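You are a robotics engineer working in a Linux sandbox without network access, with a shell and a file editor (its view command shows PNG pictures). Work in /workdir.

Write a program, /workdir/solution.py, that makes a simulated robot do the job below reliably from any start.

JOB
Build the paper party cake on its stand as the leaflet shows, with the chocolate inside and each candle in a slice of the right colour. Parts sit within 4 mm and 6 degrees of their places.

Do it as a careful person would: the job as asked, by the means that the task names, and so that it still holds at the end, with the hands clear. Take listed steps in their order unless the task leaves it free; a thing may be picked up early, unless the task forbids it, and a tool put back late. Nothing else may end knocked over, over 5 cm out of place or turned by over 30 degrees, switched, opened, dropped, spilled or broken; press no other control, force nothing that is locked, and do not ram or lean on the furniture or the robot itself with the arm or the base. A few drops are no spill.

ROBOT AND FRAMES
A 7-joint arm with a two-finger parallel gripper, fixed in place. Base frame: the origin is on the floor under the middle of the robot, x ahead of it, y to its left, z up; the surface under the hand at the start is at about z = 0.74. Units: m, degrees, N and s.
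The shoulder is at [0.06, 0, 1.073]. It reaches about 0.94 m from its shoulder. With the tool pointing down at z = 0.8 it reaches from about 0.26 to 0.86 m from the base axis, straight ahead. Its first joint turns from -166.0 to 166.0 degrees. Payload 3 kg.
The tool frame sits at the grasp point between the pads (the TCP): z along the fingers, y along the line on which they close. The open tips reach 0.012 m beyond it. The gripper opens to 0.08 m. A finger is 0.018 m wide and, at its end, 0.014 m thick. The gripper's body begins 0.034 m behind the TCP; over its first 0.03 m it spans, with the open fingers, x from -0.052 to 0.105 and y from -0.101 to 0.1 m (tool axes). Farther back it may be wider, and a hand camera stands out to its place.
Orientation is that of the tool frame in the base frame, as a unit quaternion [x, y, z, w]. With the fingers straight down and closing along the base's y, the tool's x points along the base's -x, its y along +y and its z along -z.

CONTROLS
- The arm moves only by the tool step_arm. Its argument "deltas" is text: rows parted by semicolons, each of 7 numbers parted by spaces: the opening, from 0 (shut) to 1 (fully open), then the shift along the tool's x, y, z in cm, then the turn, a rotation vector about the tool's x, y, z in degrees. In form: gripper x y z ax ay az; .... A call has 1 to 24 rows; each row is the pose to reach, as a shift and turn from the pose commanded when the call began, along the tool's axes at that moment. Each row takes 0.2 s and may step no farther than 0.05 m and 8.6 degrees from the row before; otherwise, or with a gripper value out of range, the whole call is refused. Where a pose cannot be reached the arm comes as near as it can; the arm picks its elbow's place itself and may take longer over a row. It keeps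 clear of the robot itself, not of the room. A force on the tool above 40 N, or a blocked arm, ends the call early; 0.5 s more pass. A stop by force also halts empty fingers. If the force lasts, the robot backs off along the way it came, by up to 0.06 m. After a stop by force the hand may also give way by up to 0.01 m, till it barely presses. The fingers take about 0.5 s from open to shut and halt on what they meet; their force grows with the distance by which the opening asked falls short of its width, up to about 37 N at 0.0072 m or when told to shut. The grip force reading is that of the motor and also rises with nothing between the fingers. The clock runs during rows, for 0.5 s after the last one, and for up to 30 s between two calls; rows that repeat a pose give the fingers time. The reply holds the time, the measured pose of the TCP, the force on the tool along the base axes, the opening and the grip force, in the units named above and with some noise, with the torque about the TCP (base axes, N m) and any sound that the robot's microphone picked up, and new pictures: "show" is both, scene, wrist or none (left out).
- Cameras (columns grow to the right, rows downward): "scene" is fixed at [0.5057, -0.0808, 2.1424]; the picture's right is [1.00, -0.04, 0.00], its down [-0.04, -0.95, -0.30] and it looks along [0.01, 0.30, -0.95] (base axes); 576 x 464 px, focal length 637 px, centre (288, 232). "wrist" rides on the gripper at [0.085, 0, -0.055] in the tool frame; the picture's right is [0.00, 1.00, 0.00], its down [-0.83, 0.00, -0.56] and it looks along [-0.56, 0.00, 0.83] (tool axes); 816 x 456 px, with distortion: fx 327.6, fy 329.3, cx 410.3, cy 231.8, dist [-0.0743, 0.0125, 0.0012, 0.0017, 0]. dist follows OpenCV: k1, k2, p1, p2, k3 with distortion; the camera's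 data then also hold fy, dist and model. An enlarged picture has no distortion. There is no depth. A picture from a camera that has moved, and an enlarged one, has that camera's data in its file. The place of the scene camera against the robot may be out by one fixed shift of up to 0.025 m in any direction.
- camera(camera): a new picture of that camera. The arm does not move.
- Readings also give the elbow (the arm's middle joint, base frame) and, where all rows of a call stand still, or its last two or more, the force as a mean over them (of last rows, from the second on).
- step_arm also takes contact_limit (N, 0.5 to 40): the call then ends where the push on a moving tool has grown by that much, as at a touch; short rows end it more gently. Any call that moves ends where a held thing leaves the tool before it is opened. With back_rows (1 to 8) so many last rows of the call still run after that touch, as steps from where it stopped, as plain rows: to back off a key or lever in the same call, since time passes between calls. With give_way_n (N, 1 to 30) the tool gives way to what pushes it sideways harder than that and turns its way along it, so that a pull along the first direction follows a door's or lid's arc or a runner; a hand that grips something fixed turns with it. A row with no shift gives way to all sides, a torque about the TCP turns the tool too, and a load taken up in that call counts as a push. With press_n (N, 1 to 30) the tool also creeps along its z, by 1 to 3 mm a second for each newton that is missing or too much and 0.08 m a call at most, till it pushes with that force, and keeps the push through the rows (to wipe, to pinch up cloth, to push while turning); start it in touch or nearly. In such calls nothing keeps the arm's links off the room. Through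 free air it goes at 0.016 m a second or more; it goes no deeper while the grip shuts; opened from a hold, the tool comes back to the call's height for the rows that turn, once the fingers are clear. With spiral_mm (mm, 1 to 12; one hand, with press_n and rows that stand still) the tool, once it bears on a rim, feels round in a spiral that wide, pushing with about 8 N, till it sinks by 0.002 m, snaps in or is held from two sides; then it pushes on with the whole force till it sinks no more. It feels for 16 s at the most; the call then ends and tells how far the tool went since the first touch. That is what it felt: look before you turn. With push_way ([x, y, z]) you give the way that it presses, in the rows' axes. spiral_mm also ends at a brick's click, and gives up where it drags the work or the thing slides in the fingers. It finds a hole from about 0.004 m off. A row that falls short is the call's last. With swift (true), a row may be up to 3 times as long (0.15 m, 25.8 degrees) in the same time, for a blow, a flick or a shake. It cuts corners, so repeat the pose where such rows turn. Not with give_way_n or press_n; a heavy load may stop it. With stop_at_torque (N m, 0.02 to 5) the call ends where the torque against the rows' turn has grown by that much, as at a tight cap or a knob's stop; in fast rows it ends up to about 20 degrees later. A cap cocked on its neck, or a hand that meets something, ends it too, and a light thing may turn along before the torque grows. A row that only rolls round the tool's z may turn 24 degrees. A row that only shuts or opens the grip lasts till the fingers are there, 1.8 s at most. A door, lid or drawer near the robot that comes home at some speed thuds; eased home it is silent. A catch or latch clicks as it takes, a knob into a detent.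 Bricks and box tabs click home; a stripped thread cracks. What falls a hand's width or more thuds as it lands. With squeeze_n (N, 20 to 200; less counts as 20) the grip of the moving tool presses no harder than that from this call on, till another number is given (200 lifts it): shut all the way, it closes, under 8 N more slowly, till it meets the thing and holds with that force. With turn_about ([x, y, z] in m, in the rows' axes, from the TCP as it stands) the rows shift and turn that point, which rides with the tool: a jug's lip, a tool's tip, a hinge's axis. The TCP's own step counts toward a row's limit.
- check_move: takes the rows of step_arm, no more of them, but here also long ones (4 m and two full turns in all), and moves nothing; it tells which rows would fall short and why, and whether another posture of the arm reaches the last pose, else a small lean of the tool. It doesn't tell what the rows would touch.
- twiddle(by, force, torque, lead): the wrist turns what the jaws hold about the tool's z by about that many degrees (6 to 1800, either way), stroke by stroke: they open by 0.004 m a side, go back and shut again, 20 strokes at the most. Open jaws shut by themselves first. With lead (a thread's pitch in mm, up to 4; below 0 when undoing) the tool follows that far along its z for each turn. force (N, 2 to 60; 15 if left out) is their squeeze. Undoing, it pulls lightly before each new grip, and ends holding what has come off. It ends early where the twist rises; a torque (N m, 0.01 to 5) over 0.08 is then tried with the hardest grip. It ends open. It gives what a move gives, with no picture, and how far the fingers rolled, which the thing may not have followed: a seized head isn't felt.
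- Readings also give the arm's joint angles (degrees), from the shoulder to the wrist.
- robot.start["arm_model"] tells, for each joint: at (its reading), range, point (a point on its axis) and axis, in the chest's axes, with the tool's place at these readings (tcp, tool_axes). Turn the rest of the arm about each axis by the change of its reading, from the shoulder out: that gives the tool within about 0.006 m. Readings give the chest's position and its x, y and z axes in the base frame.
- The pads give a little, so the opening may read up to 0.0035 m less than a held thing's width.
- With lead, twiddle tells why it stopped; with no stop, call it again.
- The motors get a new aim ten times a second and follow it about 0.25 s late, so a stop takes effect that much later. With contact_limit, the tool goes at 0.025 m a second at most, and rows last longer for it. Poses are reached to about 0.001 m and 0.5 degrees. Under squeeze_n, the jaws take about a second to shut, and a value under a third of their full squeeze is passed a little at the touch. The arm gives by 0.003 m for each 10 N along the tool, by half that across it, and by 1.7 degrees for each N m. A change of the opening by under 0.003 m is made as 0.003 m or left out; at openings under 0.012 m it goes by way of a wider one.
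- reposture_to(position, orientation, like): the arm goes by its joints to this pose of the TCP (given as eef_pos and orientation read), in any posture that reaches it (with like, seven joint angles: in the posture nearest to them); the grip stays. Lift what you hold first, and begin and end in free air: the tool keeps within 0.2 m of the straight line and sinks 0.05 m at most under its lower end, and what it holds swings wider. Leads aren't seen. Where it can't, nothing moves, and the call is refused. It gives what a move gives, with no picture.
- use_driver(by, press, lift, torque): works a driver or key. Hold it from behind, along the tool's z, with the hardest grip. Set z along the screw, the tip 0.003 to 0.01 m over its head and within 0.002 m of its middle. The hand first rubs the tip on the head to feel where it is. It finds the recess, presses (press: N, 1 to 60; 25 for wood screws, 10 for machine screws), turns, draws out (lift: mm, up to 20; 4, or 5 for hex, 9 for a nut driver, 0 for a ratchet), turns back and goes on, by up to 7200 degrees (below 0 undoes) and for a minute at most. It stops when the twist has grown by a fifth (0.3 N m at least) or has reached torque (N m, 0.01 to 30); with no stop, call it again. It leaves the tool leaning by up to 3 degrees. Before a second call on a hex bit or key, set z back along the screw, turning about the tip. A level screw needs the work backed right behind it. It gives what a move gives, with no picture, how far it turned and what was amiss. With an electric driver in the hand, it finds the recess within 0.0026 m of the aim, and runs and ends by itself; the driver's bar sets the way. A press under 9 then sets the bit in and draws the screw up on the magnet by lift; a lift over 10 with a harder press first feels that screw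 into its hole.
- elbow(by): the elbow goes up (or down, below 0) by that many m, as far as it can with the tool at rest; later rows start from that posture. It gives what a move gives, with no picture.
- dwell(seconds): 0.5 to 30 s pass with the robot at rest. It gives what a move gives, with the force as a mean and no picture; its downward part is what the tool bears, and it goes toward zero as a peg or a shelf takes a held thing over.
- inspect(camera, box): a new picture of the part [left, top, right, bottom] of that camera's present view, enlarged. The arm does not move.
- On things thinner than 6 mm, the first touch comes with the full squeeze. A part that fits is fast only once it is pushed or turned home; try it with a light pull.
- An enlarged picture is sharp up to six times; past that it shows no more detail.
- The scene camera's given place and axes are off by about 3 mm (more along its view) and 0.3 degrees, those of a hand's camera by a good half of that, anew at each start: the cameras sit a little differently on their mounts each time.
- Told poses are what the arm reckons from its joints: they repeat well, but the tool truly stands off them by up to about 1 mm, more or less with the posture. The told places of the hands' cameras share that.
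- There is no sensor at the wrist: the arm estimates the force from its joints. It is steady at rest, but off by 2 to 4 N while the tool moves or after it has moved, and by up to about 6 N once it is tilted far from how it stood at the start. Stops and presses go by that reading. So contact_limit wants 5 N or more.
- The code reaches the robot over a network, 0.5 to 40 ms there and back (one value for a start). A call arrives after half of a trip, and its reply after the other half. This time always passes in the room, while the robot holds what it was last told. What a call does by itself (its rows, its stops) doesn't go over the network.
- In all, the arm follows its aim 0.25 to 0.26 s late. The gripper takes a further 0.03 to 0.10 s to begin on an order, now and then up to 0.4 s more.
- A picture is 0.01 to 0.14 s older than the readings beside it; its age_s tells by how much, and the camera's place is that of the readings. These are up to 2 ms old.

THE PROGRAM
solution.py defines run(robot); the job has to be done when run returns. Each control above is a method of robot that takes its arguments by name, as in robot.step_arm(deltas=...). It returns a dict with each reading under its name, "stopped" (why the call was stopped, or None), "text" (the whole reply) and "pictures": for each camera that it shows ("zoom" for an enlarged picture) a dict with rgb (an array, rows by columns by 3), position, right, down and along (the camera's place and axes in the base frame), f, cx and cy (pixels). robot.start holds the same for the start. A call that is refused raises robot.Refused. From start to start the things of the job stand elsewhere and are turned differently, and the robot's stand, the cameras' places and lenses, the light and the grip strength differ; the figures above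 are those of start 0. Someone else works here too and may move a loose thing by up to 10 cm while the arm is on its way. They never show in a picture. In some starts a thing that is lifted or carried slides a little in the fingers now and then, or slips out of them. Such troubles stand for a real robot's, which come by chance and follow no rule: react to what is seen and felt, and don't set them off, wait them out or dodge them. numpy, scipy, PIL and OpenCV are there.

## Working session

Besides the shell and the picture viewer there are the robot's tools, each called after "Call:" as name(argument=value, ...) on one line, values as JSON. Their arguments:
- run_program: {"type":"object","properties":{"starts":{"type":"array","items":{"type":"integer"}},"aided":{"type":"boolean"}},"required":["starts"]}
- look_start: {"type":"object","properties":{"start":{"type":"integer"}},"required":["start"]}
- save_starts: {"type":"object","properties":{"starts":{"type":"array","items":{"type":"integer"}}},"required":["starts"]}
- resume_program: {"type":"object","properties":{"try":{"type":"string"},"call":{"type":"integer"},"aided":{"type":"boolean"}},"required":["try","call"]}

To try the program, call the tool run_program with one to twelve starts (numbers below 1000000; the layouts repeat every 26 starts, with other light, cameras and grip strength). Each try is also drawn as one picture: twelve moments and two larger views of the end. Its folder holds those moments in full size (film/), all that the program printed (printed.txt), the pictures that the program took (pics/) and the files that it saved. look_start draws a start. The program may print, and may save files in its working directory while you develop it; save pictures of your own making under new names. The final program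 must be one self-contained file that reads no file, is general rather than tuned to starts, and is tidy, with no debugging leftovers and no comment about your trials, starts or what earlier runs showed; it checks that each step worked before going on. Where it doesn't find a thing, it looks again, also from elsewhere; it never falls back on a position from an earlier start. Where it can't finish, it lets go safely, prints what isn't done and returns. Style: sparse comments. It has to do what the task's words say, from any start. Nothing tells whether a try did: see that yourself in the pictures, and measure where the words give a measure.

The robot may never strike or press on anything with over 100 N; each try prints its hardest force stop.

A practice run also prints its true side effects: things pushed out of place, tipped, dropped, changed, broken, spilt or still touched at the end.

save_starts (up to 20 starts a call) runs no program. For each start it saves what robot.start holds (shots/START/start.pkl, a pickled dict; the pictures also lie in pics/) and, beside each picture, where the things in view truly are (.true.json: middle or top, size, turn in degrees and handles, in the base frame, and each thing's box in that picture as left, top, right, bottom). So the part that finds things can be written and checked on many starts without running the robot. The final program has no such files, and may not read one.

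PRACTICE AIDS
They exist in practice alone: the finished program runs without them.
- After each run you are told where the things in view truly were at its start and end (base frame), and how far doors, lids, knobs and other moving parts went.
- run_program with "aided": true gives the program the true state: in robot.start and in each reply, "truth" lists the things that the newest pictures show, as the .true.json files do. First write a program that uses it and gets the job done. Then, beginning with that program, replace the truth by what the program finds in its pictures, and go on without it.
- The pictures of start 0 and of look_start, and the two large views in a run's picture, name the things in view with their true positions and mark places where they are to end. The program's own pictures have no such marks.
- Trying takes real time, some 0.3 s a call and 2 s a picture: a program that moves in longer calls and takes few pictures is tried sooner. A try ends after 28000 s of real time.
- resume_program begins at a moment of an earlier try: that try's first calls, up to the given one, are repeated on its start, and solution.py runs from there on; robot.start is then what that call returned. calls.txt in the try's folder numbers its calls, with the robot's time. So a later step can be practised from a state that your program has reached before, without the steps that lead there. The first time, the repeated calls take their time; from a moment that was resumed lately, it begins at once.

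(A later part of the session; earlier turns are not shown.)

View /tmp/m0.png

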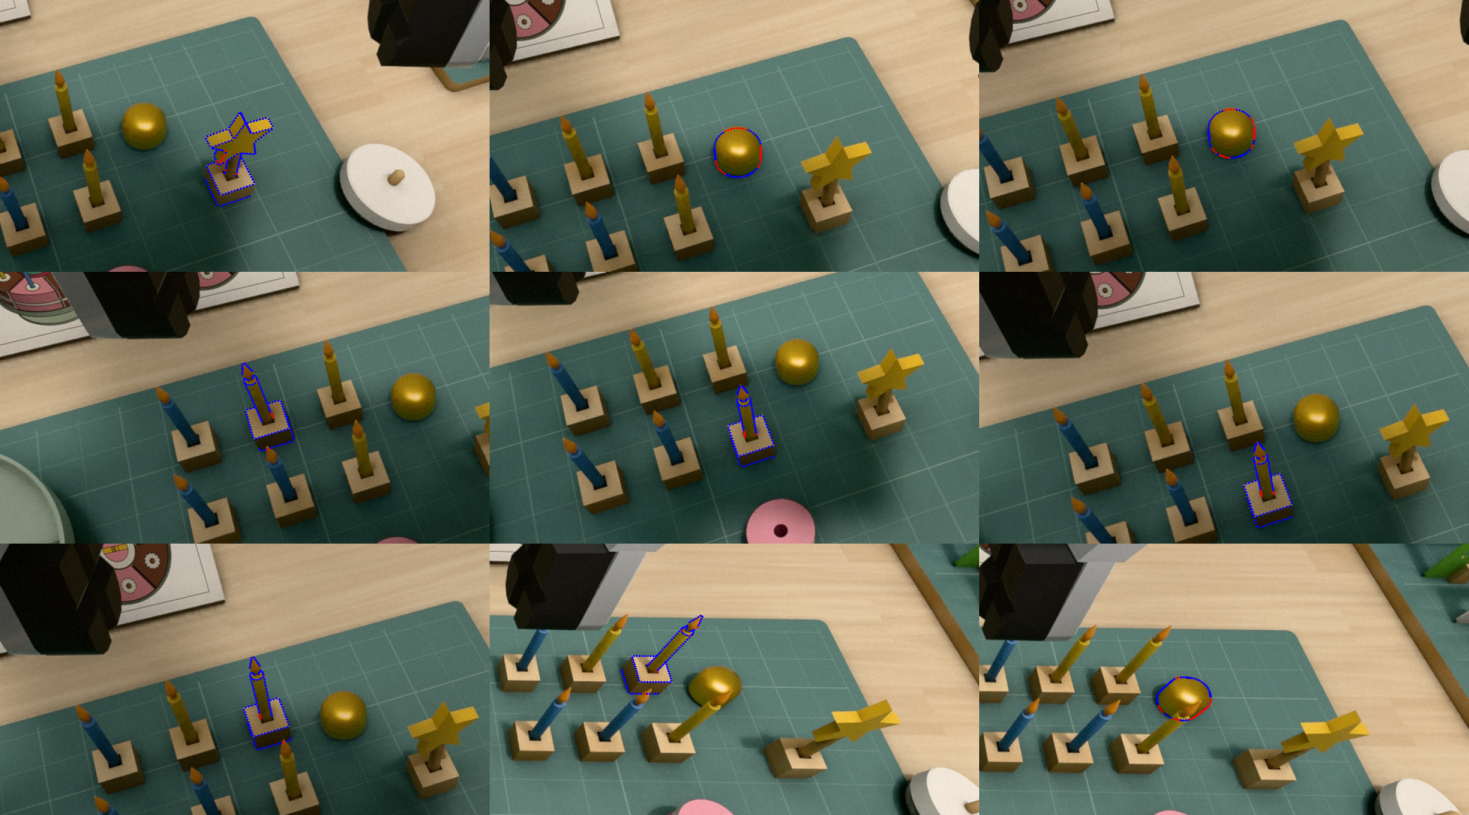

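```bash
cd /workdir && wc -l src/*.py && cat src/a_head.py src/b_shape.py
```

```text
   89 src/a_head.py
  100 src/b_shape.py
  188 src/c_vision.py
  159 src/d_parts.py
  185 src/e_arm.py
  270 src/f_table.py
  991 total
"""Builds the paper party cake on its stand, step by step as the leaflet shows."""
import itertools

import cv2
import numpy as np
from scipy import ndimage
from scipy.spatial import ConvexHull
from scipy.spatial.transform import Rotation

MM = 1e-3
UP = np.array([0.0, 0.0, 1.0])


# ---------------------------------------------------------------- poses

def pose(p=(0, 0, 0), R=None):
    T = np.eye(4)
    T[:3, 3] = p
    if R is not None:
        T[:3, :3] = R
    return T


def turn(axis, degrees):
    c, s = np.cos(np.radians(degrees)), np.sin(np.radians(degrees))
    i, j = {'x': (1, 2), 'y': (2, 0), 'z': (0, 1)}[axis]
    T = np.eye(4)
    T[i, i], T[i, j], T[j, i], T[j, j] = c, -s, s, c
    return T


def inv(T):
    return pose(-T[:3, :3].T @ T[:3, 3], T[:3, :3].T)


def apply(T, points):
    return np.asarray(points) @ T[:3, :3].T + T[:3, 3]


def shifted(T, by):
    return pose(T[:3, 3] + by, T[:3, :3])


def rotvec(R):
    return Rotation.from_matrix(R[:3, :3]).as_rotvec()


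def rotmat(v):
    return cv2.Rodrigues(np.asarray(v, float))[0]


def difference(A, B):
    """The shift and the turn (base axes) that take A to B."""
    return np.r_[B[:3, 3] - A[:3, 3], rotvec(B[:3, :3] @ A[:3, :3].T)]


def nudged(T, step):
    return pose(T[:3, 3] + step[:3], rotmat(step[3:]) @ T[:3, :3])


def unit(v):
    return v / np.maximum(np.linalg.norm(v, axis=-1, keepdims=True), 1e-12)


def wrap(angle, period=360.0):
    return (angle + period / 2) % period - period / 2


def heading(v):
    return np.degrees(np.arctan2(v[1], v[0]))


def flat(degrees):
    return np.array([np.cos(np.radians(degrees)), np.sin(np.radians(degrees)), 0.0])


def tilt(T):
    return np.degrees(np.arccos(np.clip(T[2, 2], -1, 1)))


def level(T):
    """The nearest upright pose."""
    return pose(T[:3, 3]) @ turn('z', np.degrees(np.arctan2(T[1, 0] - T[0, 1], T[0, 0] + T[1, 1])))


def apart(A, B):
    return np.linalg.norm(A[:3, 3] - B[:3, 3])


# ---------------------------------------------------------------- shapes (drawn in mm, origin under the middle)

def planes_of(points, grow=0.0):
    planes = np.unique(ConvexHull(points).equations.round(7), axis=0)
    return planes - (0, 0, 0, grow)


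def ring(r, z, n):
    a = np.arange(n) * 2 * np.pi / n
    return np.column_stack([r * np.cos(a), r * np.sin(a), np.full(n, float(z))])


def cuboid(x, y, z):
    return np.array(list(itertools.product(x, y, z)), float)


def skin_of(points, step):
    """Points spread over the convex hull of the given ones."""
    out = []
    for corners in points[ConvexHull(points).simplices]:
        n = int(np.linalg.norm(corners - np.roll(corners, 1, 0), axis=1).max() / step * 1.5) + 1
        out.append(np.array([(i, j, n - i - j) for i in range(n + 1) for j in range(n + 1 - i)]) / n @ corners)
    out = np.vstack([points, *out])
    return out[np.unique((out / step).round(), axis=0, return_index=True)[1]]


class Shape:
    """Edges to fit to pictures, and convex bodies that hide and collide."""

    def __init__(self, smooth=False):
        self.smooth = smooth  # shows its outline only
        self.edges = np.zeros((0, 8))  # point, direction, weight, and +1 or -1 where the inner side is lighter or darker
        self.cones, self.solids, self.hulls = [], [], []

    def add(self, points, along, weight, inside):
        rows = np.column_stack([points * MM, along, np.tile((weight, inside), (len(points), 1))])
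        self.edges = np.vstack([self.edges, rows])
        return self

    def line(self, a, b, weight=1.0, step=2.0, inside=0):
        a, b = np.array(a, float), np.array(b, float)
        n = max(int(round(np.linalg.norm(b - a) / step)), 2)
        points = a + (np.arange(n)[:, None] + 0.7) / (n + 0.4) * (b - a)
        return self.add(points, np.tile(unit(b - a), (n, 1)), weight, inside)

    def loop(self, corners, weight=1.0, step=2.0, inside=0):
        for a, b in zip(corners, np.roll(corners, -1, 0)):
            self.line(a, b, weight, step, inside)
        return self

    def circle(self, r, z, n, weight=1.0, x=0.0, arc=180.0, inside=0):
        a = np.radians(((np.arange(n) + 0.5) / n * 2 - 1) * arc)
        points = np.column_stack([x + r * np.cos(a), r * np.sin(a), np.full(n, float(z))])
        return self.add(points, np.column_stack([-np.sin(a), np.cos(a), np.zeros(n)]), weight, inside)

    def cone(self, r0, z0, r1, z1, n, weight=1.0):
        for share in (np.arange(n) + 0.5) / n:
            self.cones.append(((r0 + share * (r1 - r0)) * MM, (z0 + share * (z1 - z0)) * MM, (r1 - r0) / (z1 - z0), weight))
        return self

    def solid(self, points, hides=True):
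        self.hulls.append(np.array(points, float) * MM)
        if hides:
            self.solids.append(planes_of(self.hulls[-1], -0.2 * MM))
        return self

    def drum(self, *profile, hides=True):
        return self.solid(np.vstack([ring(r, z, 36 if r > 10 else 12) for r, z in profile]), hides)

    def join(self, other, T=np.eye(4)):
        self.edges = np.vstack([self.edges, np.column_stack(
            [apply(T, other.edges[:, :3]), other.edges[:, 3:6] @ T[:3, :3].T, other.edges[:, 6:]])])
        self.solids += [planes @ inv(T) for planes in other.solids]
        self.hulls += [apply(T, hull) for hull in other.hulls]
        return self

    @property
    def corners(self):
        return np.vstack(self.hulls)

    @property
    def bulk(self):
        return self.edges[:, 6].sum() + 2 * sum(cone[3] for cone in self.cones)

    def solids_at(self, T):
        return [planes @ inv(T) for planes in self.solids]

    def outline(self, eye):
        """The fixed edges, with the contours that the round parts show to this eye."""
        rows = [self.edges]
        if self.cones:
            r, z, slope, weight = np.array(self.cones).T
            cos = (r + slope * (eye[2] - z)) / max(np.hypot(eye[0], eye[1]), 1e-6)
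            for side in (-1, 1):
                a = np.arctan2(eye[1], eye[0]) + side * np.arccos(np.clip(cos, -1, 1))
                along = unit(np.column_stack([slope * np.cos(a), slope * np.sin(a), np.ones(len(a))]))
                rows.append(np.column_stack([r * np.cos(a), r * np.sin(a), z, along, weight, 0 * z])[np.abs(cos) < 0.95])
        return np.vstack(rows)
```

```bash
cd /workdir && cat src/c_vision.py src/d_parts.py
```

```text
# ---------------------------------------------------------------- pictures and model fitting

class View:
    """A pinhole picture; T is the camera's pose (x right, y down, z along)."""

    def __init__(self, picture, fix=np.eye(4)):
        axes = np.array([picture['right'], picture['down'], picture['along']], float).T
        u, _, vt = np.linalg.svd(axes)
        self.told = pose(picture['position'], u @ vt)
        self.T = self.told @ fix
        self.f, self.centre = picture['f'], np.array([picture['cx'], picture['cy']]) - 0.5
        rgb = np.ascontiguousarray(picture['rgb'][..., :3], np.uint8)
        self.valid = np.ones(rgb.shape[:2], bool)
        if picture.get('dist') is not None:
            lens = np.array([[self.f, 0, self.centre[0]], [0, picture['fy'], self.centre[1]], [0, 0, 1]])
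            self.centre = self.centre + (50, 20)
            ideal = np.array([[self.f, 0, self.centre[0]], [0, self.f, self.centre[1]], [0, 0, 1]])
            size = (rgb.shape[1] + 100, rgb.shape[0] + 40)
            maps = cv2.initUndistortRectifyMap(lens, np.array(picture['dist'], float), None, ideal, size, cv2.CV_32FC1)
            self.valid = cv2.remap(np.ones(rgb.shape[:2], np.float32), *maps, cv2.INTER_LINEAR) > 0.99
            rgb = cv2.remap(rgb, *maps, cv2.INTER_CUBIC, borderMode=cv2.BORDER_REPLICATE)
        self.rgb = rgb
        self.size = np.array(rgb.shape[1::-1])
        self.blurs = {}
        self.hand = []

    @property
    def eye(self):
        return self.T[:3, 3]

    def project(self, points):
        c = apply(inv(self.T), points)
        return self.f * c[..., :2] / np.maximum(c[..., 2:], 1e-3) + self.centre

    def depth(self, points):
        return (np.asarray(points) - self.eye) @ self.T[:3, 2]

    def shows(self, pixels, margin=3):
        inside = np.all((pixels >= margin) & (pixels < self.size - 1 - margin), -1)
        u, v = np.moveaxis(np.clip(pixels, 0, self.size - 1).astype(int), -1, 0)
        return inside & self.valid[v, u]

    def silhouette(self, hulls):
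        mask = np.zeros(self.valid.shape, np.uint8)
        for hull in hulls:
            if (self.depth(hull) > 0.01).sum() > 2:
                cv2.fillConvexPoly(mask, cv2.convexHull(self.project(hull[self.depth(hull) > 0.01]).astype(np.int32)), 1)
        return mask

    def blurred(self, blur):
        """The picture on a scale that lifts dark contrasts."""
        if blur not in self.blurs:
            self.blurs[blur] = cv2.GaussianBlur(np.sqrt(self.rgb.astype(np.float32) + 20) * 20, (0, 0), 0.8 * blur)
        return self.blurs[blur]

    def edge_maps(self, shrink):
        """For eight directions, how near each pixel of the shrunken picture is to an edge across it."""
        image = cv2.resize(self.blurred(1), None, fx=shrink, fy=shrink, interpolation=cv2.INTER_AREA)
        gx, gy = (cv2.Sobel(image, cv2.CV_32F, *order) / 4 for order in ((1, 0), (0, 1)))
        whole = np.sqrt((gx ** 2 + gy ** 2).sum(2)) + 1e-3
        maps = []
        for c, s in ring(1, 0, 16)[:8, :2].tolist():
            across = np.linalg.norm(gx * c + gy * s, axis=2)
            strength = np.clip((across - 4) / 22, 0, 1) ** 0.7 * (across / whole) ** 10
            maps.append(np.pad(cv2.GaussianBlur(strength, (0, 0), 0.7)[2:-2, 2:-2], 2))
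        return np.array(maps)


def lookup(image, pixels, border=cv2.BORDER_REPLICATE):
    return cv2.remap(image, pixels.astype(np.float32), None, cv2.INTER_LINEAR, borderMode=border)


def hidden(eye, points, solids):
    """Which points a convex solid, given by its planes, hides from the eye."""
    out = np.zeros(len(points), bool)
    for planes in solids:
        rate = (points - eye) @ planes[:, :3].T
        cross = -(planes[:, :3] @ eye + planes[:, 3]) / np.where(np.abs(rate) < 1e-9, 1e-9, rate)
        out |= np.where(rate < -1e-9, cross, 0).max(1) < np.minimum(np.where(rate >= -1e-9, cross, 1).min(1), 1)
    return out


def visible_edges(view, shape, T, blockers=(), framed=True):
    """The shape's edge rows that the view can show, with their pixels and normals."""
    rows = shape.outline(apply(inv(T), view.eye))
    points = apply(T, rows[:, :3])
    pixels = view.project(points)
    tangent = view.project(points + rows[:, 3:6] @ T[:3, :3].T * MM) - pixels
    depth = view.depth(points)
    keep = (depth > 0.02) & (np.linalg.norm(tangent, axis=1) * depth > 0.2 * view.f * MM)
    if framed:
        keep &= view.shows(pixels)
    beyond = points + (points - view.eye) * 0.3 * shape.smooth
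    keep[keep] = ~hidden(view.eye, beyond[keep], shape.solids_at(T))
    keep[keep] = ~hidden(view.eye, points[keep], [*view.hand, *blockers])
    return rows[keep], pixels[keep], unit(tangent[keep])[:, ::-1] * (1, -1)


def find_edges(view, shape, T, reach, blockers=()):
    """Looks for the picture's edge across each visible edge point of the shape, within reach (m)."""
    rows, pixels, normal = visible_edges(view, shape, T, blockers)
    if len(rows) < 6:
        return None
    scale = view.f / np.median(view.depth(apply(T, rows[:, :3])))
    span = max(reach * scale, 2.0)
    blur = 1 if span < 9 else 2 if span < 20 else 3
    steps = np.arange(-int(span / blur * 1.5) - 2, int(span / blur * 1.5) + 3) * blur / 1.5
    lines = pixels[:, None] + steps[None, :, None] * normal[:, None]
    tangent = normal[:, None, ::-1] * (1, -1)
    profile = sum(lookup(view.blurred(blur), lines + k * blur * tangent) for k in (-2, 0, 2)) / 3
    change = profile[:, 2:] - profile[:, :-2]
    slope = np.linalg.norm(change, axis=2) * (change.sum(2) * rows[:, 7:] >= 0)
    before, middle, after = slope[:, :-2], slope[:, 1:-1], slope[:, 2:]
    peaks = (middle >= before) & (middle > after) & (middle > 4)
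    merit = np.where(peaks, np.minimum(middle, 80) ** 0.7 * np.exp(-(steps[2:-2] / span) ** 2 * 1.5), 0)
    best = merit.argmax(1)
    a, b, c = (m[np.arange(len(best)), best] for m in (before, middle, after))
    offset = steps[2:-2][best] + 0.5 * (a - c) / np.minimum(a - 2 * b + c, -1e-6) * blur / 1.5
    found = merit.max(1) > 0
    offset = np.where(found, offset, 0)
    return dict(local=rows[:, :3], target=pixels + offset[:, None] * normal, normal=normal, offset=offset,
                scale=scale, weight=rows[:, 6], trust=found * np.clip((b - 3) / 12, 0, 1))


def misfits(view, T, edges):
    """Distances (m) of the shape's edge points from the found edges, and how they change with the pose."""
    points = apply(T, edges['local'])
    pixels = view.project(points)
    xy = (pixels - view.centre) / view.f
    n = edges['normal']
    way = np.column_stack([n, -(n * xy).sum(1)]) @ view.T[:3, :3].T
    error = ((pixels - edges['target']) * n).sum(1) * view.depth(points) / view.f
    return error, np.hstack([way, np.cross(points - T[:3, 3], way)])


def doubt(mm, degrees, frame=np.eye(4), arm=np.zeros(3)):
    """A pose's covariance, from spreads along the frame's axes; it turns about a point that lies arm behind it."""
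    A = np.kron(np.eye(2), frame[:3, :3])
    A[:3, 3:] = np.cross(frame[:3, :3].T, arm).T
    return A @ np.diag(np.r_[np.array(mm) * MM, np.radians(degrees)] ** 2) @ A.T


def fit(shape, view, T, spread, blockers=(), reaches=(3, 2, 1.2, 0.7, 0.5)):
    """Moves the shape onto the picture's edges; returns its pose and the share of its edges that are borne out."""
    prior, stiffness = T, np.linalg.inv(spread)
    for reach in reaches:
        edges = find_edges(view, shape, T, reach * MM, blockers)
        if edges is None:
            return T, 0.0
        noise = max(0.3 * reach * MM, 0.6 / edges['scale'])
        for _ in range(3):
            error, J = misfits(view, T, edges)
            w = edges['weight'] * edges['trust'] / (noise ** 2 + error ** 2) / 3
            step = -np.linalg.solve(stiffness + J.T @ (J * w[:, None]),
                                    stiffness @ difference(prior, T) + J.T @ (w * error))
            T = nudged(T, step)
    return T, support(shape, view, T, blockers)


def support(shape, view, T, blockers=()):
    edges = find_edges(view, shape, T, 0.6 * MM, blockers)
    if edges is None:
        return 0.0
    slack = max(0.25 * MM * edges['scale'], 0.9)
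    good = edges['weight'] * edges['trust'] * np.exp(-0.5 * (edges['offset'] / slack) ** 2)
    return good.sum() / max(edges['weight'].sum(), 0.12 * shape.bulk)


def search(shape, view, guesses, radius, step, blockers=()):
    """Slides each guessed pose about the level, by up to radius; returns them at their best places, best first."""
    shrink = min(1.0, 1.2 * view.depth(guesses[0][:3, 3]) / (view.f * step))
    maps = view.edge_maps(shrink)
    line = np.arange(-round(radius / step), round(radius / step) + 1) * step
    shifts = cuboid(line, line, [0])
    moved = (shifts @ view.T[:3, :3]).astype(np.float32)
    results = []
    for T in guesses:
        rows, _, normal = visible_edges(view, shape, T, blockers, framed=False)
        rows, normal = rows[::len(rows) // 120 + 1], normal[::len(rows) // 120 + 1]
        c = apply(inv(view.T) @ T, rows[:, :3]).astype(np.float32)[:, None] + moved
        u, v = (np.clip((view.f * c[..., k] / c[..., 2] + view.centre[k] + 0.5) * shrink, 0, maps.shape[2 - k] - 1)
                .astype(int) for k in (0, 1))
        way = np.round(heading(normal.T) / 22.5).astype(int) % 8
        score = rows[:, 6] @ maps[way[:, None], v, u] / (rows[:, 6].sum() + 5)
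        results.append((score.max(), shifted(T, shifts[score.argmax()])))
    return [T for _, T in sorted(results, key=lambda result: -result[0])]


# ---------------------------------------------------------------- the kit (mm)

def stand_shape():
    shape = Shape().circle(81, 6, 120, inside=1).circle(81, -4, 120, 0.5, inside=1)
    section = ((0, 4.5), (-1, 0), (1, 0), (-1, 2.5), (1, 2.5))
    rib = Shape().solid([(x, y, z) for x in (32, 77) for y, z in section])
    for y, z in section[:3]:
        rib.line((34, y, z), (72, y, z), 0.5, 2.7)
    for k in range(6):
        shape.join(rib, turn('z', 60 * k))
    return shape.drum((81, -4), (81, 0)).drum((81, -36), (81, 6), hides=False)


def slice_shape():
    """A wedge with its origin under the hole and x pointing outward."""
    corners = [(12.56, 36.56), (-29.5, 12.27), (-29.5, -12.27), (12.56, -36.56)]
    shape = Shape().circle(3.7, 38, 24, inside=-1)
    for z, weight, inside in ((38, 1, 0), (0, 0.4, 0), (14.7, 0.4, 1), (20.1, 0.4, -1)):
        shape.circle(75.5, z, 36, weight, -53.5, 28.96, inside)
        for a, b in zip(corners, corners[1:]):
            shape.line((*a, z), (*b, z), weight, 2, inside)
    for a in corners:
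        shape.line((*a, 0), (*a, 38), 0.5)
    arc = [75.5 * flat(a)[:2] - (53.5, 0) for a in np.linspace(-28.96, 28.96, 9)]
    return shape.solid([(*a, z) for a in arc + corners[1:3] for z in (0, 38)])


def box_shape():
    shape = Shape().circle(29, 44, 72, inside=1).circle(25.9, 43, 72, inside=-1).cone(29, 9.5, 29, 44, 16)
    shape.circle(29, 9.5, 60, 0.5).circle(29, 15.9, 60, 0.5)
    return shape.drum((29, 9.5), (29, 42.5)).drum((23, 0), (23, 9.5)).drum((29, 42), (29, 44), hides=False)


def chocolate_shape():
    profile = ((13, 0), (14, 1.5), (14, 13), (10.5, 17), (5, 19))
    shape = Shape(smooth=True).cone(14, 1.5, 14, 13, 10).cone(14, 13, 10.5, 17, 4).cone(10.5, 17, 5, 19, 3)
    for r, z in profile:
        shape.circle(r, z, 48, 0.7)
    return shape.drum(*profile)


def lid_shape():
    shape = Shape().circle(29, 14, 72, inside=1).circle(29, 5.9, 72, 0.5).cone(29, 5.9, 29, 14, 4)
    shape.cone(3.46, 15, 3.46, 22.7, 6).circle(3.46, 15, 16, 0.5).circle(1.94, 24, 10, 0.3)
    return shape.drum((29, 5.9), (29, 14), (28, 15)).drum((3.46, 15), (3.46, 22.7), (1.94, 24)).drum((25, 0), (25, 6))


def top_shape():
    shape = Shape().circle(18, 24, 60).circle(3.8, 24, 24, inside=-1).circle(18, 0, 48, 0.5).cone(18, 0, 18, 24, 12)
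    return shape.drum((18, 0), (18, 24))


def stick_shape(height):
    shape = Shape().cone(3.47, 1.3, 3.47, height, int(height / 2)).circle(3.47, 1.3, 24).circle(1.94, 0, 16)
    return shape.drum((1.94, 0), (3.47, 1.3), (3.47, height))


def candle_shape():
    shape = stick_shape(52.1).circle(3.47, 52.1, 16).cone(1, 52.6, 3, 56.7, 3).cone(3, 56.7, 0.4, 66, 6)
    return shape.drum((1, 52.1), (3, 56.7), (0.4, 66))


def star_shape():
    """The star lies in the plane of x and z."""
    shape = stick_shape(42)
    points = np.array([(8.53 if k % 2 else 19) * flat(90 + 36 * k)[[0, 2, 1]] + (0, 0, 50.2) for k in range(10)])
    half = np.array([0, 3.6, 0])
    shape.loop(points - half).loop(points + half)
    for k, point in enumerate(points):
        shape.line(point - half, point + half, 0.5)
        if k % 2 == 0:
            shape.solid([p + h for p in (points[k - 1], point, points[k + 1], points.mean(0)) for h in (half, -half)])
    return shape


def holder_shape():
    square = np.array([(-1, -1, 0), (1, -1, 0), (1, 1, 0), (-1, 1, 0)])
    shape = Shape().loop(square * 11 + UP * 14, 0.5).loop(square * 11, 0.3)
    return shape.solid(cuboid((-11, 11), (-11, 11), (0, 14)))


def leaflet_shape():
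    """An A3 board with its lower edge along x, leaning back toward y."""
    rise = flat(60)[[2, 0, 1]]
    left, right = np.array([(-210, 0, 8), (210, 0, 8)])
    shape = Shape().loop([left, right, right + rise * 297, left + rise * 297], step=6, inside=1)
    for low in range(0, 297, 9):
        face = [side + rise * up for side in (left, right) for up in (low, low + 9)]
        shape.solid(face + [(p[0], 170, 0) for p in face], hides=False)
    return shape


class Kind:
    """period: the turn after which it looks the same (0 if round)
    grips: middle (x, y), heading of the closing line, width
    tips: heights of the fingertips over its foot, the best first
    entry, rim: how far over its seat it first meets the cake, and how high the cake then stands round it
    """

    def __init__(self, name, shape, period=0, grips=(), tips=(), entry=0, rim=0, housed=None):
        self.name, self.shape, self.period, self.grips, self.tips = name, shape, period, grips, tips
        self.entry, self.rim, self.housed = entry * MM, rim * MM, housed
        self.height = shape.corners[:, 2].max()
        self.skin = np.vstack([skin_of(hull, 6 * MM) for hull in shape.hulls]) if grips else None


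STAND = Kind('stand', stand_shape(), 60)
HOLDER = Kind('holder', holder_shape(), 90)
LEAFLET = Kind('leaflet', leaflet_shape(), 360)
MAT = Kind('mat', Shape().solid(cuboid((-390, 390), (-215, 115), (-9, 0)), hides=False), 360)
OTHER_WORK = Kind('other work', Shape().solid(cuboid((490, 700), (-20, 400), (-9, 120)), hides=False), 360)
SLICE = Kind('slice', slice_shape(), 360, [(-3.75, 0, 0, 51.5), (-3.3, -9.1, 120, 63.3), (-3.3, 9.1, 60, 63.3)],
             (20, 28), 38, 6)
BOX = Kind('round tier box', box_shape(), 0, [(0, 0, 0, 58)], (24, 34), 10, 10)
CHOCOLATE = Kind('chocolate', chocolate_shape(), 0, [(0, 0, 0, 28)], (6, 9), 31, 31)
LID = Kind('lid', lid_shape(), 0, [(0, 0, 0, 58)], (7.5, 10.5), 5.9, 5.9)
TOP = Kind('top tier', top_shape(), 0, [(0, 0, 0, 36)], (7, 14), 9, 0)
STAR = Kind('star', star_shape(), 180, [(0, 0, 90, 7.2)], (41,), 14, 14, star_shape().join(HOLDER.shape))
CANDLE = Kind('candle', candle_shape(), 0, [(0, 0, 0, 7)], (32, 40), 14, 14, candle_shape().join(HOLDER.shape))

STEPS = ((SLICE, 'pink', 3), (SLICE, 'brown', 3), (BOX, 'teal', 1), (CHOCOLATE, 'gold', 1), (LID, 'white', 1),
         (TOP, 'pink', 1), (STAR, 'gold', 1), (CANDLE, 'blue', 3), (CANDLE, 'gold', 3))
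BAYS = dict(pink=(270, 30, 150), brown=(90, 210, 330))
CANDLE_GOES_IN = dict(blue='pink', gold='brown')
STACK = {BOX: (STAND, 28), CHOCOLATE: (BOX, 13), LID: (BOX, 38.1), TOP: (LID, 15), STAR: (TOP, 10)}
PLATE = 36 * MM  # the stand's floor over the mat
MAT_THICKNESS = 9 * MM
TABLE_HEIGHT = 0.74

# ranges of hue, saturation and value, and the size of a patch (mm)
COLOURS = dict(pink=((-35, 12), (0.2, 0.62), (0.3, 9), 36), brown=((5, 32), (0.45, 1), (0.08, 0.68), 50),
               teal=((140, 185), (0.36, 1), (0.42, 9), 50), gold=((36, 66), (0.62, 1), (0.2, 9), 14),
               white=((-60, 300), (0, 0.2), (0.7, 9), 50), blue=((190, 235), (0.4, 1), (0.12, 9), 14),
               pale=((62, 175), (0.04, 0.24), (0.6, 9), 150), mat=((130, 195), (0.14, 0.6), (0.12, 0.7), 0))
STAND_TINT = np.array([0.96, 1.07, 0.97])
MAT_VALUE = 0.45


def colour_masks(view, gains=1.0):
    """For each named colour, where the picture shows it; the mat sets the brightness."""
    rgb = cv2.GaussianBlur(view.rgb, (0, 0), 0.7) * gains / 255
    h, s, v = np.moveaxis(cv2.cvtColor(rgb.astype(np.float32), cv2.COLOR_RGB2HSV), 2, 0)
    h = (h + 60) % 360 - 60
    mat = (h > 130) & (h < 195) & (s > 0.14) & (v > 0.15) & view.valid
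    v = v * (MAT_VALUE / np.median(v[mat]) if mat.mean() > 0.02 else 1)
    return {name: np.all([view.valid] + [(c >= low) & (c <= high) for c, (low, high) in zip((h, s, v), ranges[:3])], 0)
            for name, ranges in COLOURS.items()}


def spots(view, mask, frame, reach, size, least):
    """Places on the frame's level, within reach (x, y), where the mask covers a patch of that size; best first."""
    x, y = (np.arange(-r, r, 2 * MM) for r in reach)
    grid = apply(frame, np.stack([*np.meshgrid(x, y), np.zeros((len(y), len(x)))], -1))
    cover = lookup(mask.astype(np.float32), view.project(grid), cv2.BORDER_CONSTANT)
    cover = cv2.GaussianBlur(cover, (0, 0), size / 7)
    peaks = (cover > least) & (cover == ndimage.maximum_filter(cover, int(size / 2) | 1))
    return list(grid[peaks][np.argsort(-cover[peaks])])
```

```bash
cd /workdir && cat src/e_arm.py
```

```text
# ---------------------------------------------------------------- hand and arm

DOWN = pose(R=np.diag([-1.0, 1.0, -1.0]))  # fingers down, camera looking along x
WIDEST = 80 * MM
SQUEEZE = 20
TOUCH = 6
MOST_CALLS = 2500

FINGER = Shape().solid(cuboid((-9, 9), (0, 14), (-6, 12))).solid(
    [*cuboid((-9, 9), (2, 15), [-6]), *cuboid((-11, 11), (10, 26), (-24, -34))])
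PALM = Shape().solid([*cuboid((-20, 20), (-98, 98), [-34]), *cuboid((-27, 27), (-102, 102), [-55]),
                      *cuboid((-33, 33), (-103, 103), [-100])]).solid(cuboid((-53, -20), (-15, 15), (-84, -41)))
FINGER_SKIN = np.vstack([skin_of(hull, step * MM) for hull, step in zip(FINGER.hulls, (3.5, 6))])
BODY_SKIN = np.vstack([skin_of(hull, 9 * MM) for hull in PALM.hulls] + [
    skin_of(cuboid(*sides), step) * MM for *sides, step in (
        ((70, 106), (-16, 16), (-82, -43), 9), ((30, 75), (-12, 12), (-105, -65), 12),
        ((-52, 52), (-90, 90), (-165, -100), 30), ((-55, 55), (-55, 55), (-290, -165), 40))])
WRIST_SKIN = skin_of(cuboid((-150, -30), (-80, 80), (-265, -150)), 18) * MM  # x points away from the forearm


class Setback(Exception):
    """A step went wrong and can be tried again."""


class Stuck(Exception):
    """The job can't go on."""


def jaws(opening):
    return [turn('z', side) @ pose((0, opening / 2, 0)) for side in (0, 180)]


def finger_skin(opening):
    return np.vstack([apply(jaw, FINGER_SKIN) for jaw in jaws(opening)])


class Arm:
    def __init__(self, robot):
        self.robot, self.state, self.calls = robot, robot.start, 0
        self.aim, self.grip = self.pose, 1.0
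        self.lens = robot.start['pictures']['wrist']
        self.mount, self.fix = inv(self.pose) @ View(self.lens).told, np.eye(4)
        model = robot.start['arm_model']
        _, shoulder, _, elbow, wrist, _, _ = np.array(model['point'])
        self.shoulder = shoulder + robot.start['chest position']
        self.upper, self.fore = np.linalg.norm(elbow - shoulder), np.linalg.norm(wrist - elbow)
        self.kink = np.arccos(unit(wrist - elbow) @ model['axis'][4])
        self.length = (model['tcp'] - wrist) @ model['axis'][6]
        self.offset = np.sqrt(((model['tcp'] - wrist) ** 2).sum() - self.length ** 2)
        self.twist_middle, self.twist_span = np.mean(model['range'][6]), np.ptp(model['range'][6]) / 2

    @property
    def pose(self):
        return pose(self.state['eef_pos'], Rotation.from_quat(self.state['orientation']).as_matrix())

    @property
    def opening(self):
        return self.state['opening']

    def call(self, name, **arguments):
        self.calls += 1
        if self.calls > MOST_CALLS:
            raise Stuck('too many attempts')
        reply = getattr(self.robot, name)(**arguments)
        if 'eef_pos' in reply:
            self.state = reply
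        return reply

    def posture(self, poses):
        """With the elbow up: the reach to spare (m), the wrist's bend, and its twist from the middle of its range."""
        z = poses[:, :3, 2]
        hub = poses[:, :3, 3] - self.length * z - self.shoulder
        forearm = unit(hub * (1, 1, 0)) - 0.4 * UP
        for _ in range(4):
            side = unit(forearm - z * (forearm * z).sum(1, keepdims=True))
            wrist = hub - self.offset * side
            far = np.linalg.norm(wrist, axis=1, keepdims=True)
            fold = np.arccos(np.clip((self.fore ** 2 + far ** 2 - self.upper ** 2) / (2 * self.fore * far), -1, 1))
            slope = np.arcsin(wrist[:, 2:] / far) - fold - self.kink
            forearm = unit(wrist * (1, 1, 0)) * np.cos(slope) + UP * np.sin(slope)
        twist = heading([-(side * poses[:, :3, 0]).sum(1), (side * poses[:, :3, 1]).sum(1)])
        bend = np.degrees(np.arccos(np.clip((forearm * z).sum(1), -1, 1)))
        return self.upper + self.fore - far[:, 0], bend, wrap(twist - self.twist_middle)

    def strain(self, poses, slack=0.0):
        """A cost for each pose, infinite where the arm can't take it."""
        spare, bend, twist = self.posture(poses)
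        play = self.twist_span - np.abs(twist)
        cost = np.clip(1 - spare / 0.025, 0, 1) * 3 + np.clip(1 - bend / 35, 0, 1) * 4 + np.clip(1 - play / 45, 0, 1) * 3
        able = (spare > 0.004 - 0.002 * slack) & (spare < 0.44) & (bend > 12 - 4 * slack) & (play > 16 - 8 * slack)
        return np.where(able, cost, np.inf)

    def unfold(self, T):
        """Place, lean and heading, the last counted the way that the wrist can turn."""
        axis = np.cross(-UP, T[:3, 2])
        lean = unit(axis) * np.arctan2(np.linalg.norm(axis), -T[2, 2])
        facing = heading(-rotmat(-lean) @ T[:3, 0])
        near = heading(T[:3, 3] - self.shoulder) - self.twist_middle - self.posture(T[None])[2][0]
        return np.r_[T[:3, 3], lean, np.radians(near + wrap(facing - near))]

    def between(self, A, B, step=0.03):
        a, b = self.unfold(A), self.unfold(B)
        turned = np.degrees(np.linalg.norm(b[3:6] - a[3:6]) + abs(b[6] - a[6]))
        n = int(max(apart(A, B) / step, turned / 7)) + 1
        return [pose(c[:3], rotmat(c[3:6])) @ turn('z', np.degrees(c[6])) @ DOWN for c in np.linspace(a, b, n + 1)[1:]]

    def follow(self, path, **options):
        """Runs through the poses; returns why it was stopped, if it was."""
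        for first in range(0, len(path), 20):
            part = path[first:first + 20]
            rows = [(self.grip, *(100 * T[:3, 3]), *np.degrees(rotvec(T))) for T in inv(self.aim) @ np.array(part)]
            deltas = ';'.join(' '.join(f'{value:.4f}' for value in row) for row in rows)
            stopped = self.call('step_arm', deltas=deltas, squeeze_n=SQUEEZE, **options)['stopped']
            if stopped or apart(part[-1], self.pose) > 5 * MM:
                self.aim = self.pose
                return stopped or 'fell short'
            self.aim = nudged(part[-1], 0.4 * difference(part[-1], self.pose))
        return None

    def move(self, T, step=0.02, **options):
        return self.follow(self.between(self.aim, T, step) + [T], **options)

    def open_to(self, width):
        self.grip = float(np.clip(width / WIDEST, 0, 1))
        self.follow([self.aim] * 2)

    def raise_elbow(self):
        across = np.cross(UP, unit((self.pose[:3, 3] - self.length * self.pose[:3, 2] - self.shoulder) * (1, 1, 0)))
        if abs((self.state['elbow'] - self.shoulder) @ across) > 0.06:
            self.call('elbow', by=0.2)
            self.aim = self.pose

    def look(self, points=None):
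        """A picture of the hand's camera, enlarged about the points if any are given."""
        size = np.array(self.lens['rgb'].shape[1::-1])
        share = 1.0
        if points is not None:
            c = apply(inv(self.pose @ self.mount @ self.fix), points)
            xy = np.clip(c[:, :2] / np.maximum(c[:, 2:], 0.02), -1.5, 1.5)
            xy = xy * np.polyval([*self.lens['dist'][1::-1], 1], (xy ** 2).sum(1, keepdims=True))
            pixels = np.clip(xy * (self.lens['f'], self.lens['fy']) + (self.lens['cx'], self.lens['cy']), 0, size)
            share = max((np.ptp(pixels, axis=0) / size).max() + 0.04, 1 / 6)
        if share < 0.9:
            half = share * size / 2
            middle = np.clip((pixels.min(0) + pixels.max(0)) / 2, half, size - half)
            box = [int(value) for value in (*(middle - half), *(middle + half))]
            view = View(self.call('inspect', camera='wrist', box=box)['pictures']['zoom'], self.fix)
        else:
            view = View(self.call('camera', camera='wrist')['pictures']['wrist'], self.fix)
        view.tool = view.told @ inv(self.mount)
        solids = PALM.solids_at(view.tool) + [s for jaw in jaws(self.opening) for s in FINGER.solids_at(view.tool @ jaw)]
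        view.hand = [planes - (0, 0, 0, 1.2 * MM) for planes in solids]
        return view

    def facing(self, point, distance, bearing, slope):
        """The tool's pose from which the camera looks at the point, down by slope degrees."""
        T = turn('z', bearing) @ DOWN @ turn('y', slope - np.degrees(np.arcsin(self.mount[2, 2])))
        camera = T @ self.mount
        return shifted(T, point - camera[:3, 2] * distance - camera[:3, 3])


class Relief:
    """The heights of all that stands on the table, widened by a tight, a fair and a wide margin."""
    TIGHT, FAIR, WIDE = range(3)
    CORNER = np.array([-0.7, -0.45, 0.0])

    def __init__(self, mat, hulls):
        self.frame = shifted(inv(mat), -self.CORNER)
        heights = np.full((1000, 1400), -MAT_THICKNESS, np.float32)
        for hull in sorted((apply(self.frame, hull) for hull in hulls), key=lambda hull: hull[:, 2].max()):
            outline = cv2.convexHull((hull[:, :2] / MM * 16).astype(np.int32))
            cv2.fillConvexPoly(heights, outline, float(hull[:, 2].max()), shift=4)
        self.maps = []
        for size in (3, 7, 11):
            heights = cv2.dilate(heights, cv2.getStructuringElement(cv2.MORPH_ELLIPSE, (size, size)))
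            self.maps.append(heights)

    def room(self, poses, points):
        """For each margin and pose, the least height of the points over the relief."""
        M = (self.frame @ poses).astype(np.float32)
        x, y, z = np.moveaxis(M[:, :3, :3] @ points.T.astype(np.float32) + M[:, :3, 3:], 1, 0)
        cells = np.clip(y / MM + 0.5, 0, 999).astype(int) * 1400 + np.clip(x / MM + 0.5, 0, 1399).astype(int)
        return np.array([(z - heights.take(cells)).min(1) for heights in self.maps])
```

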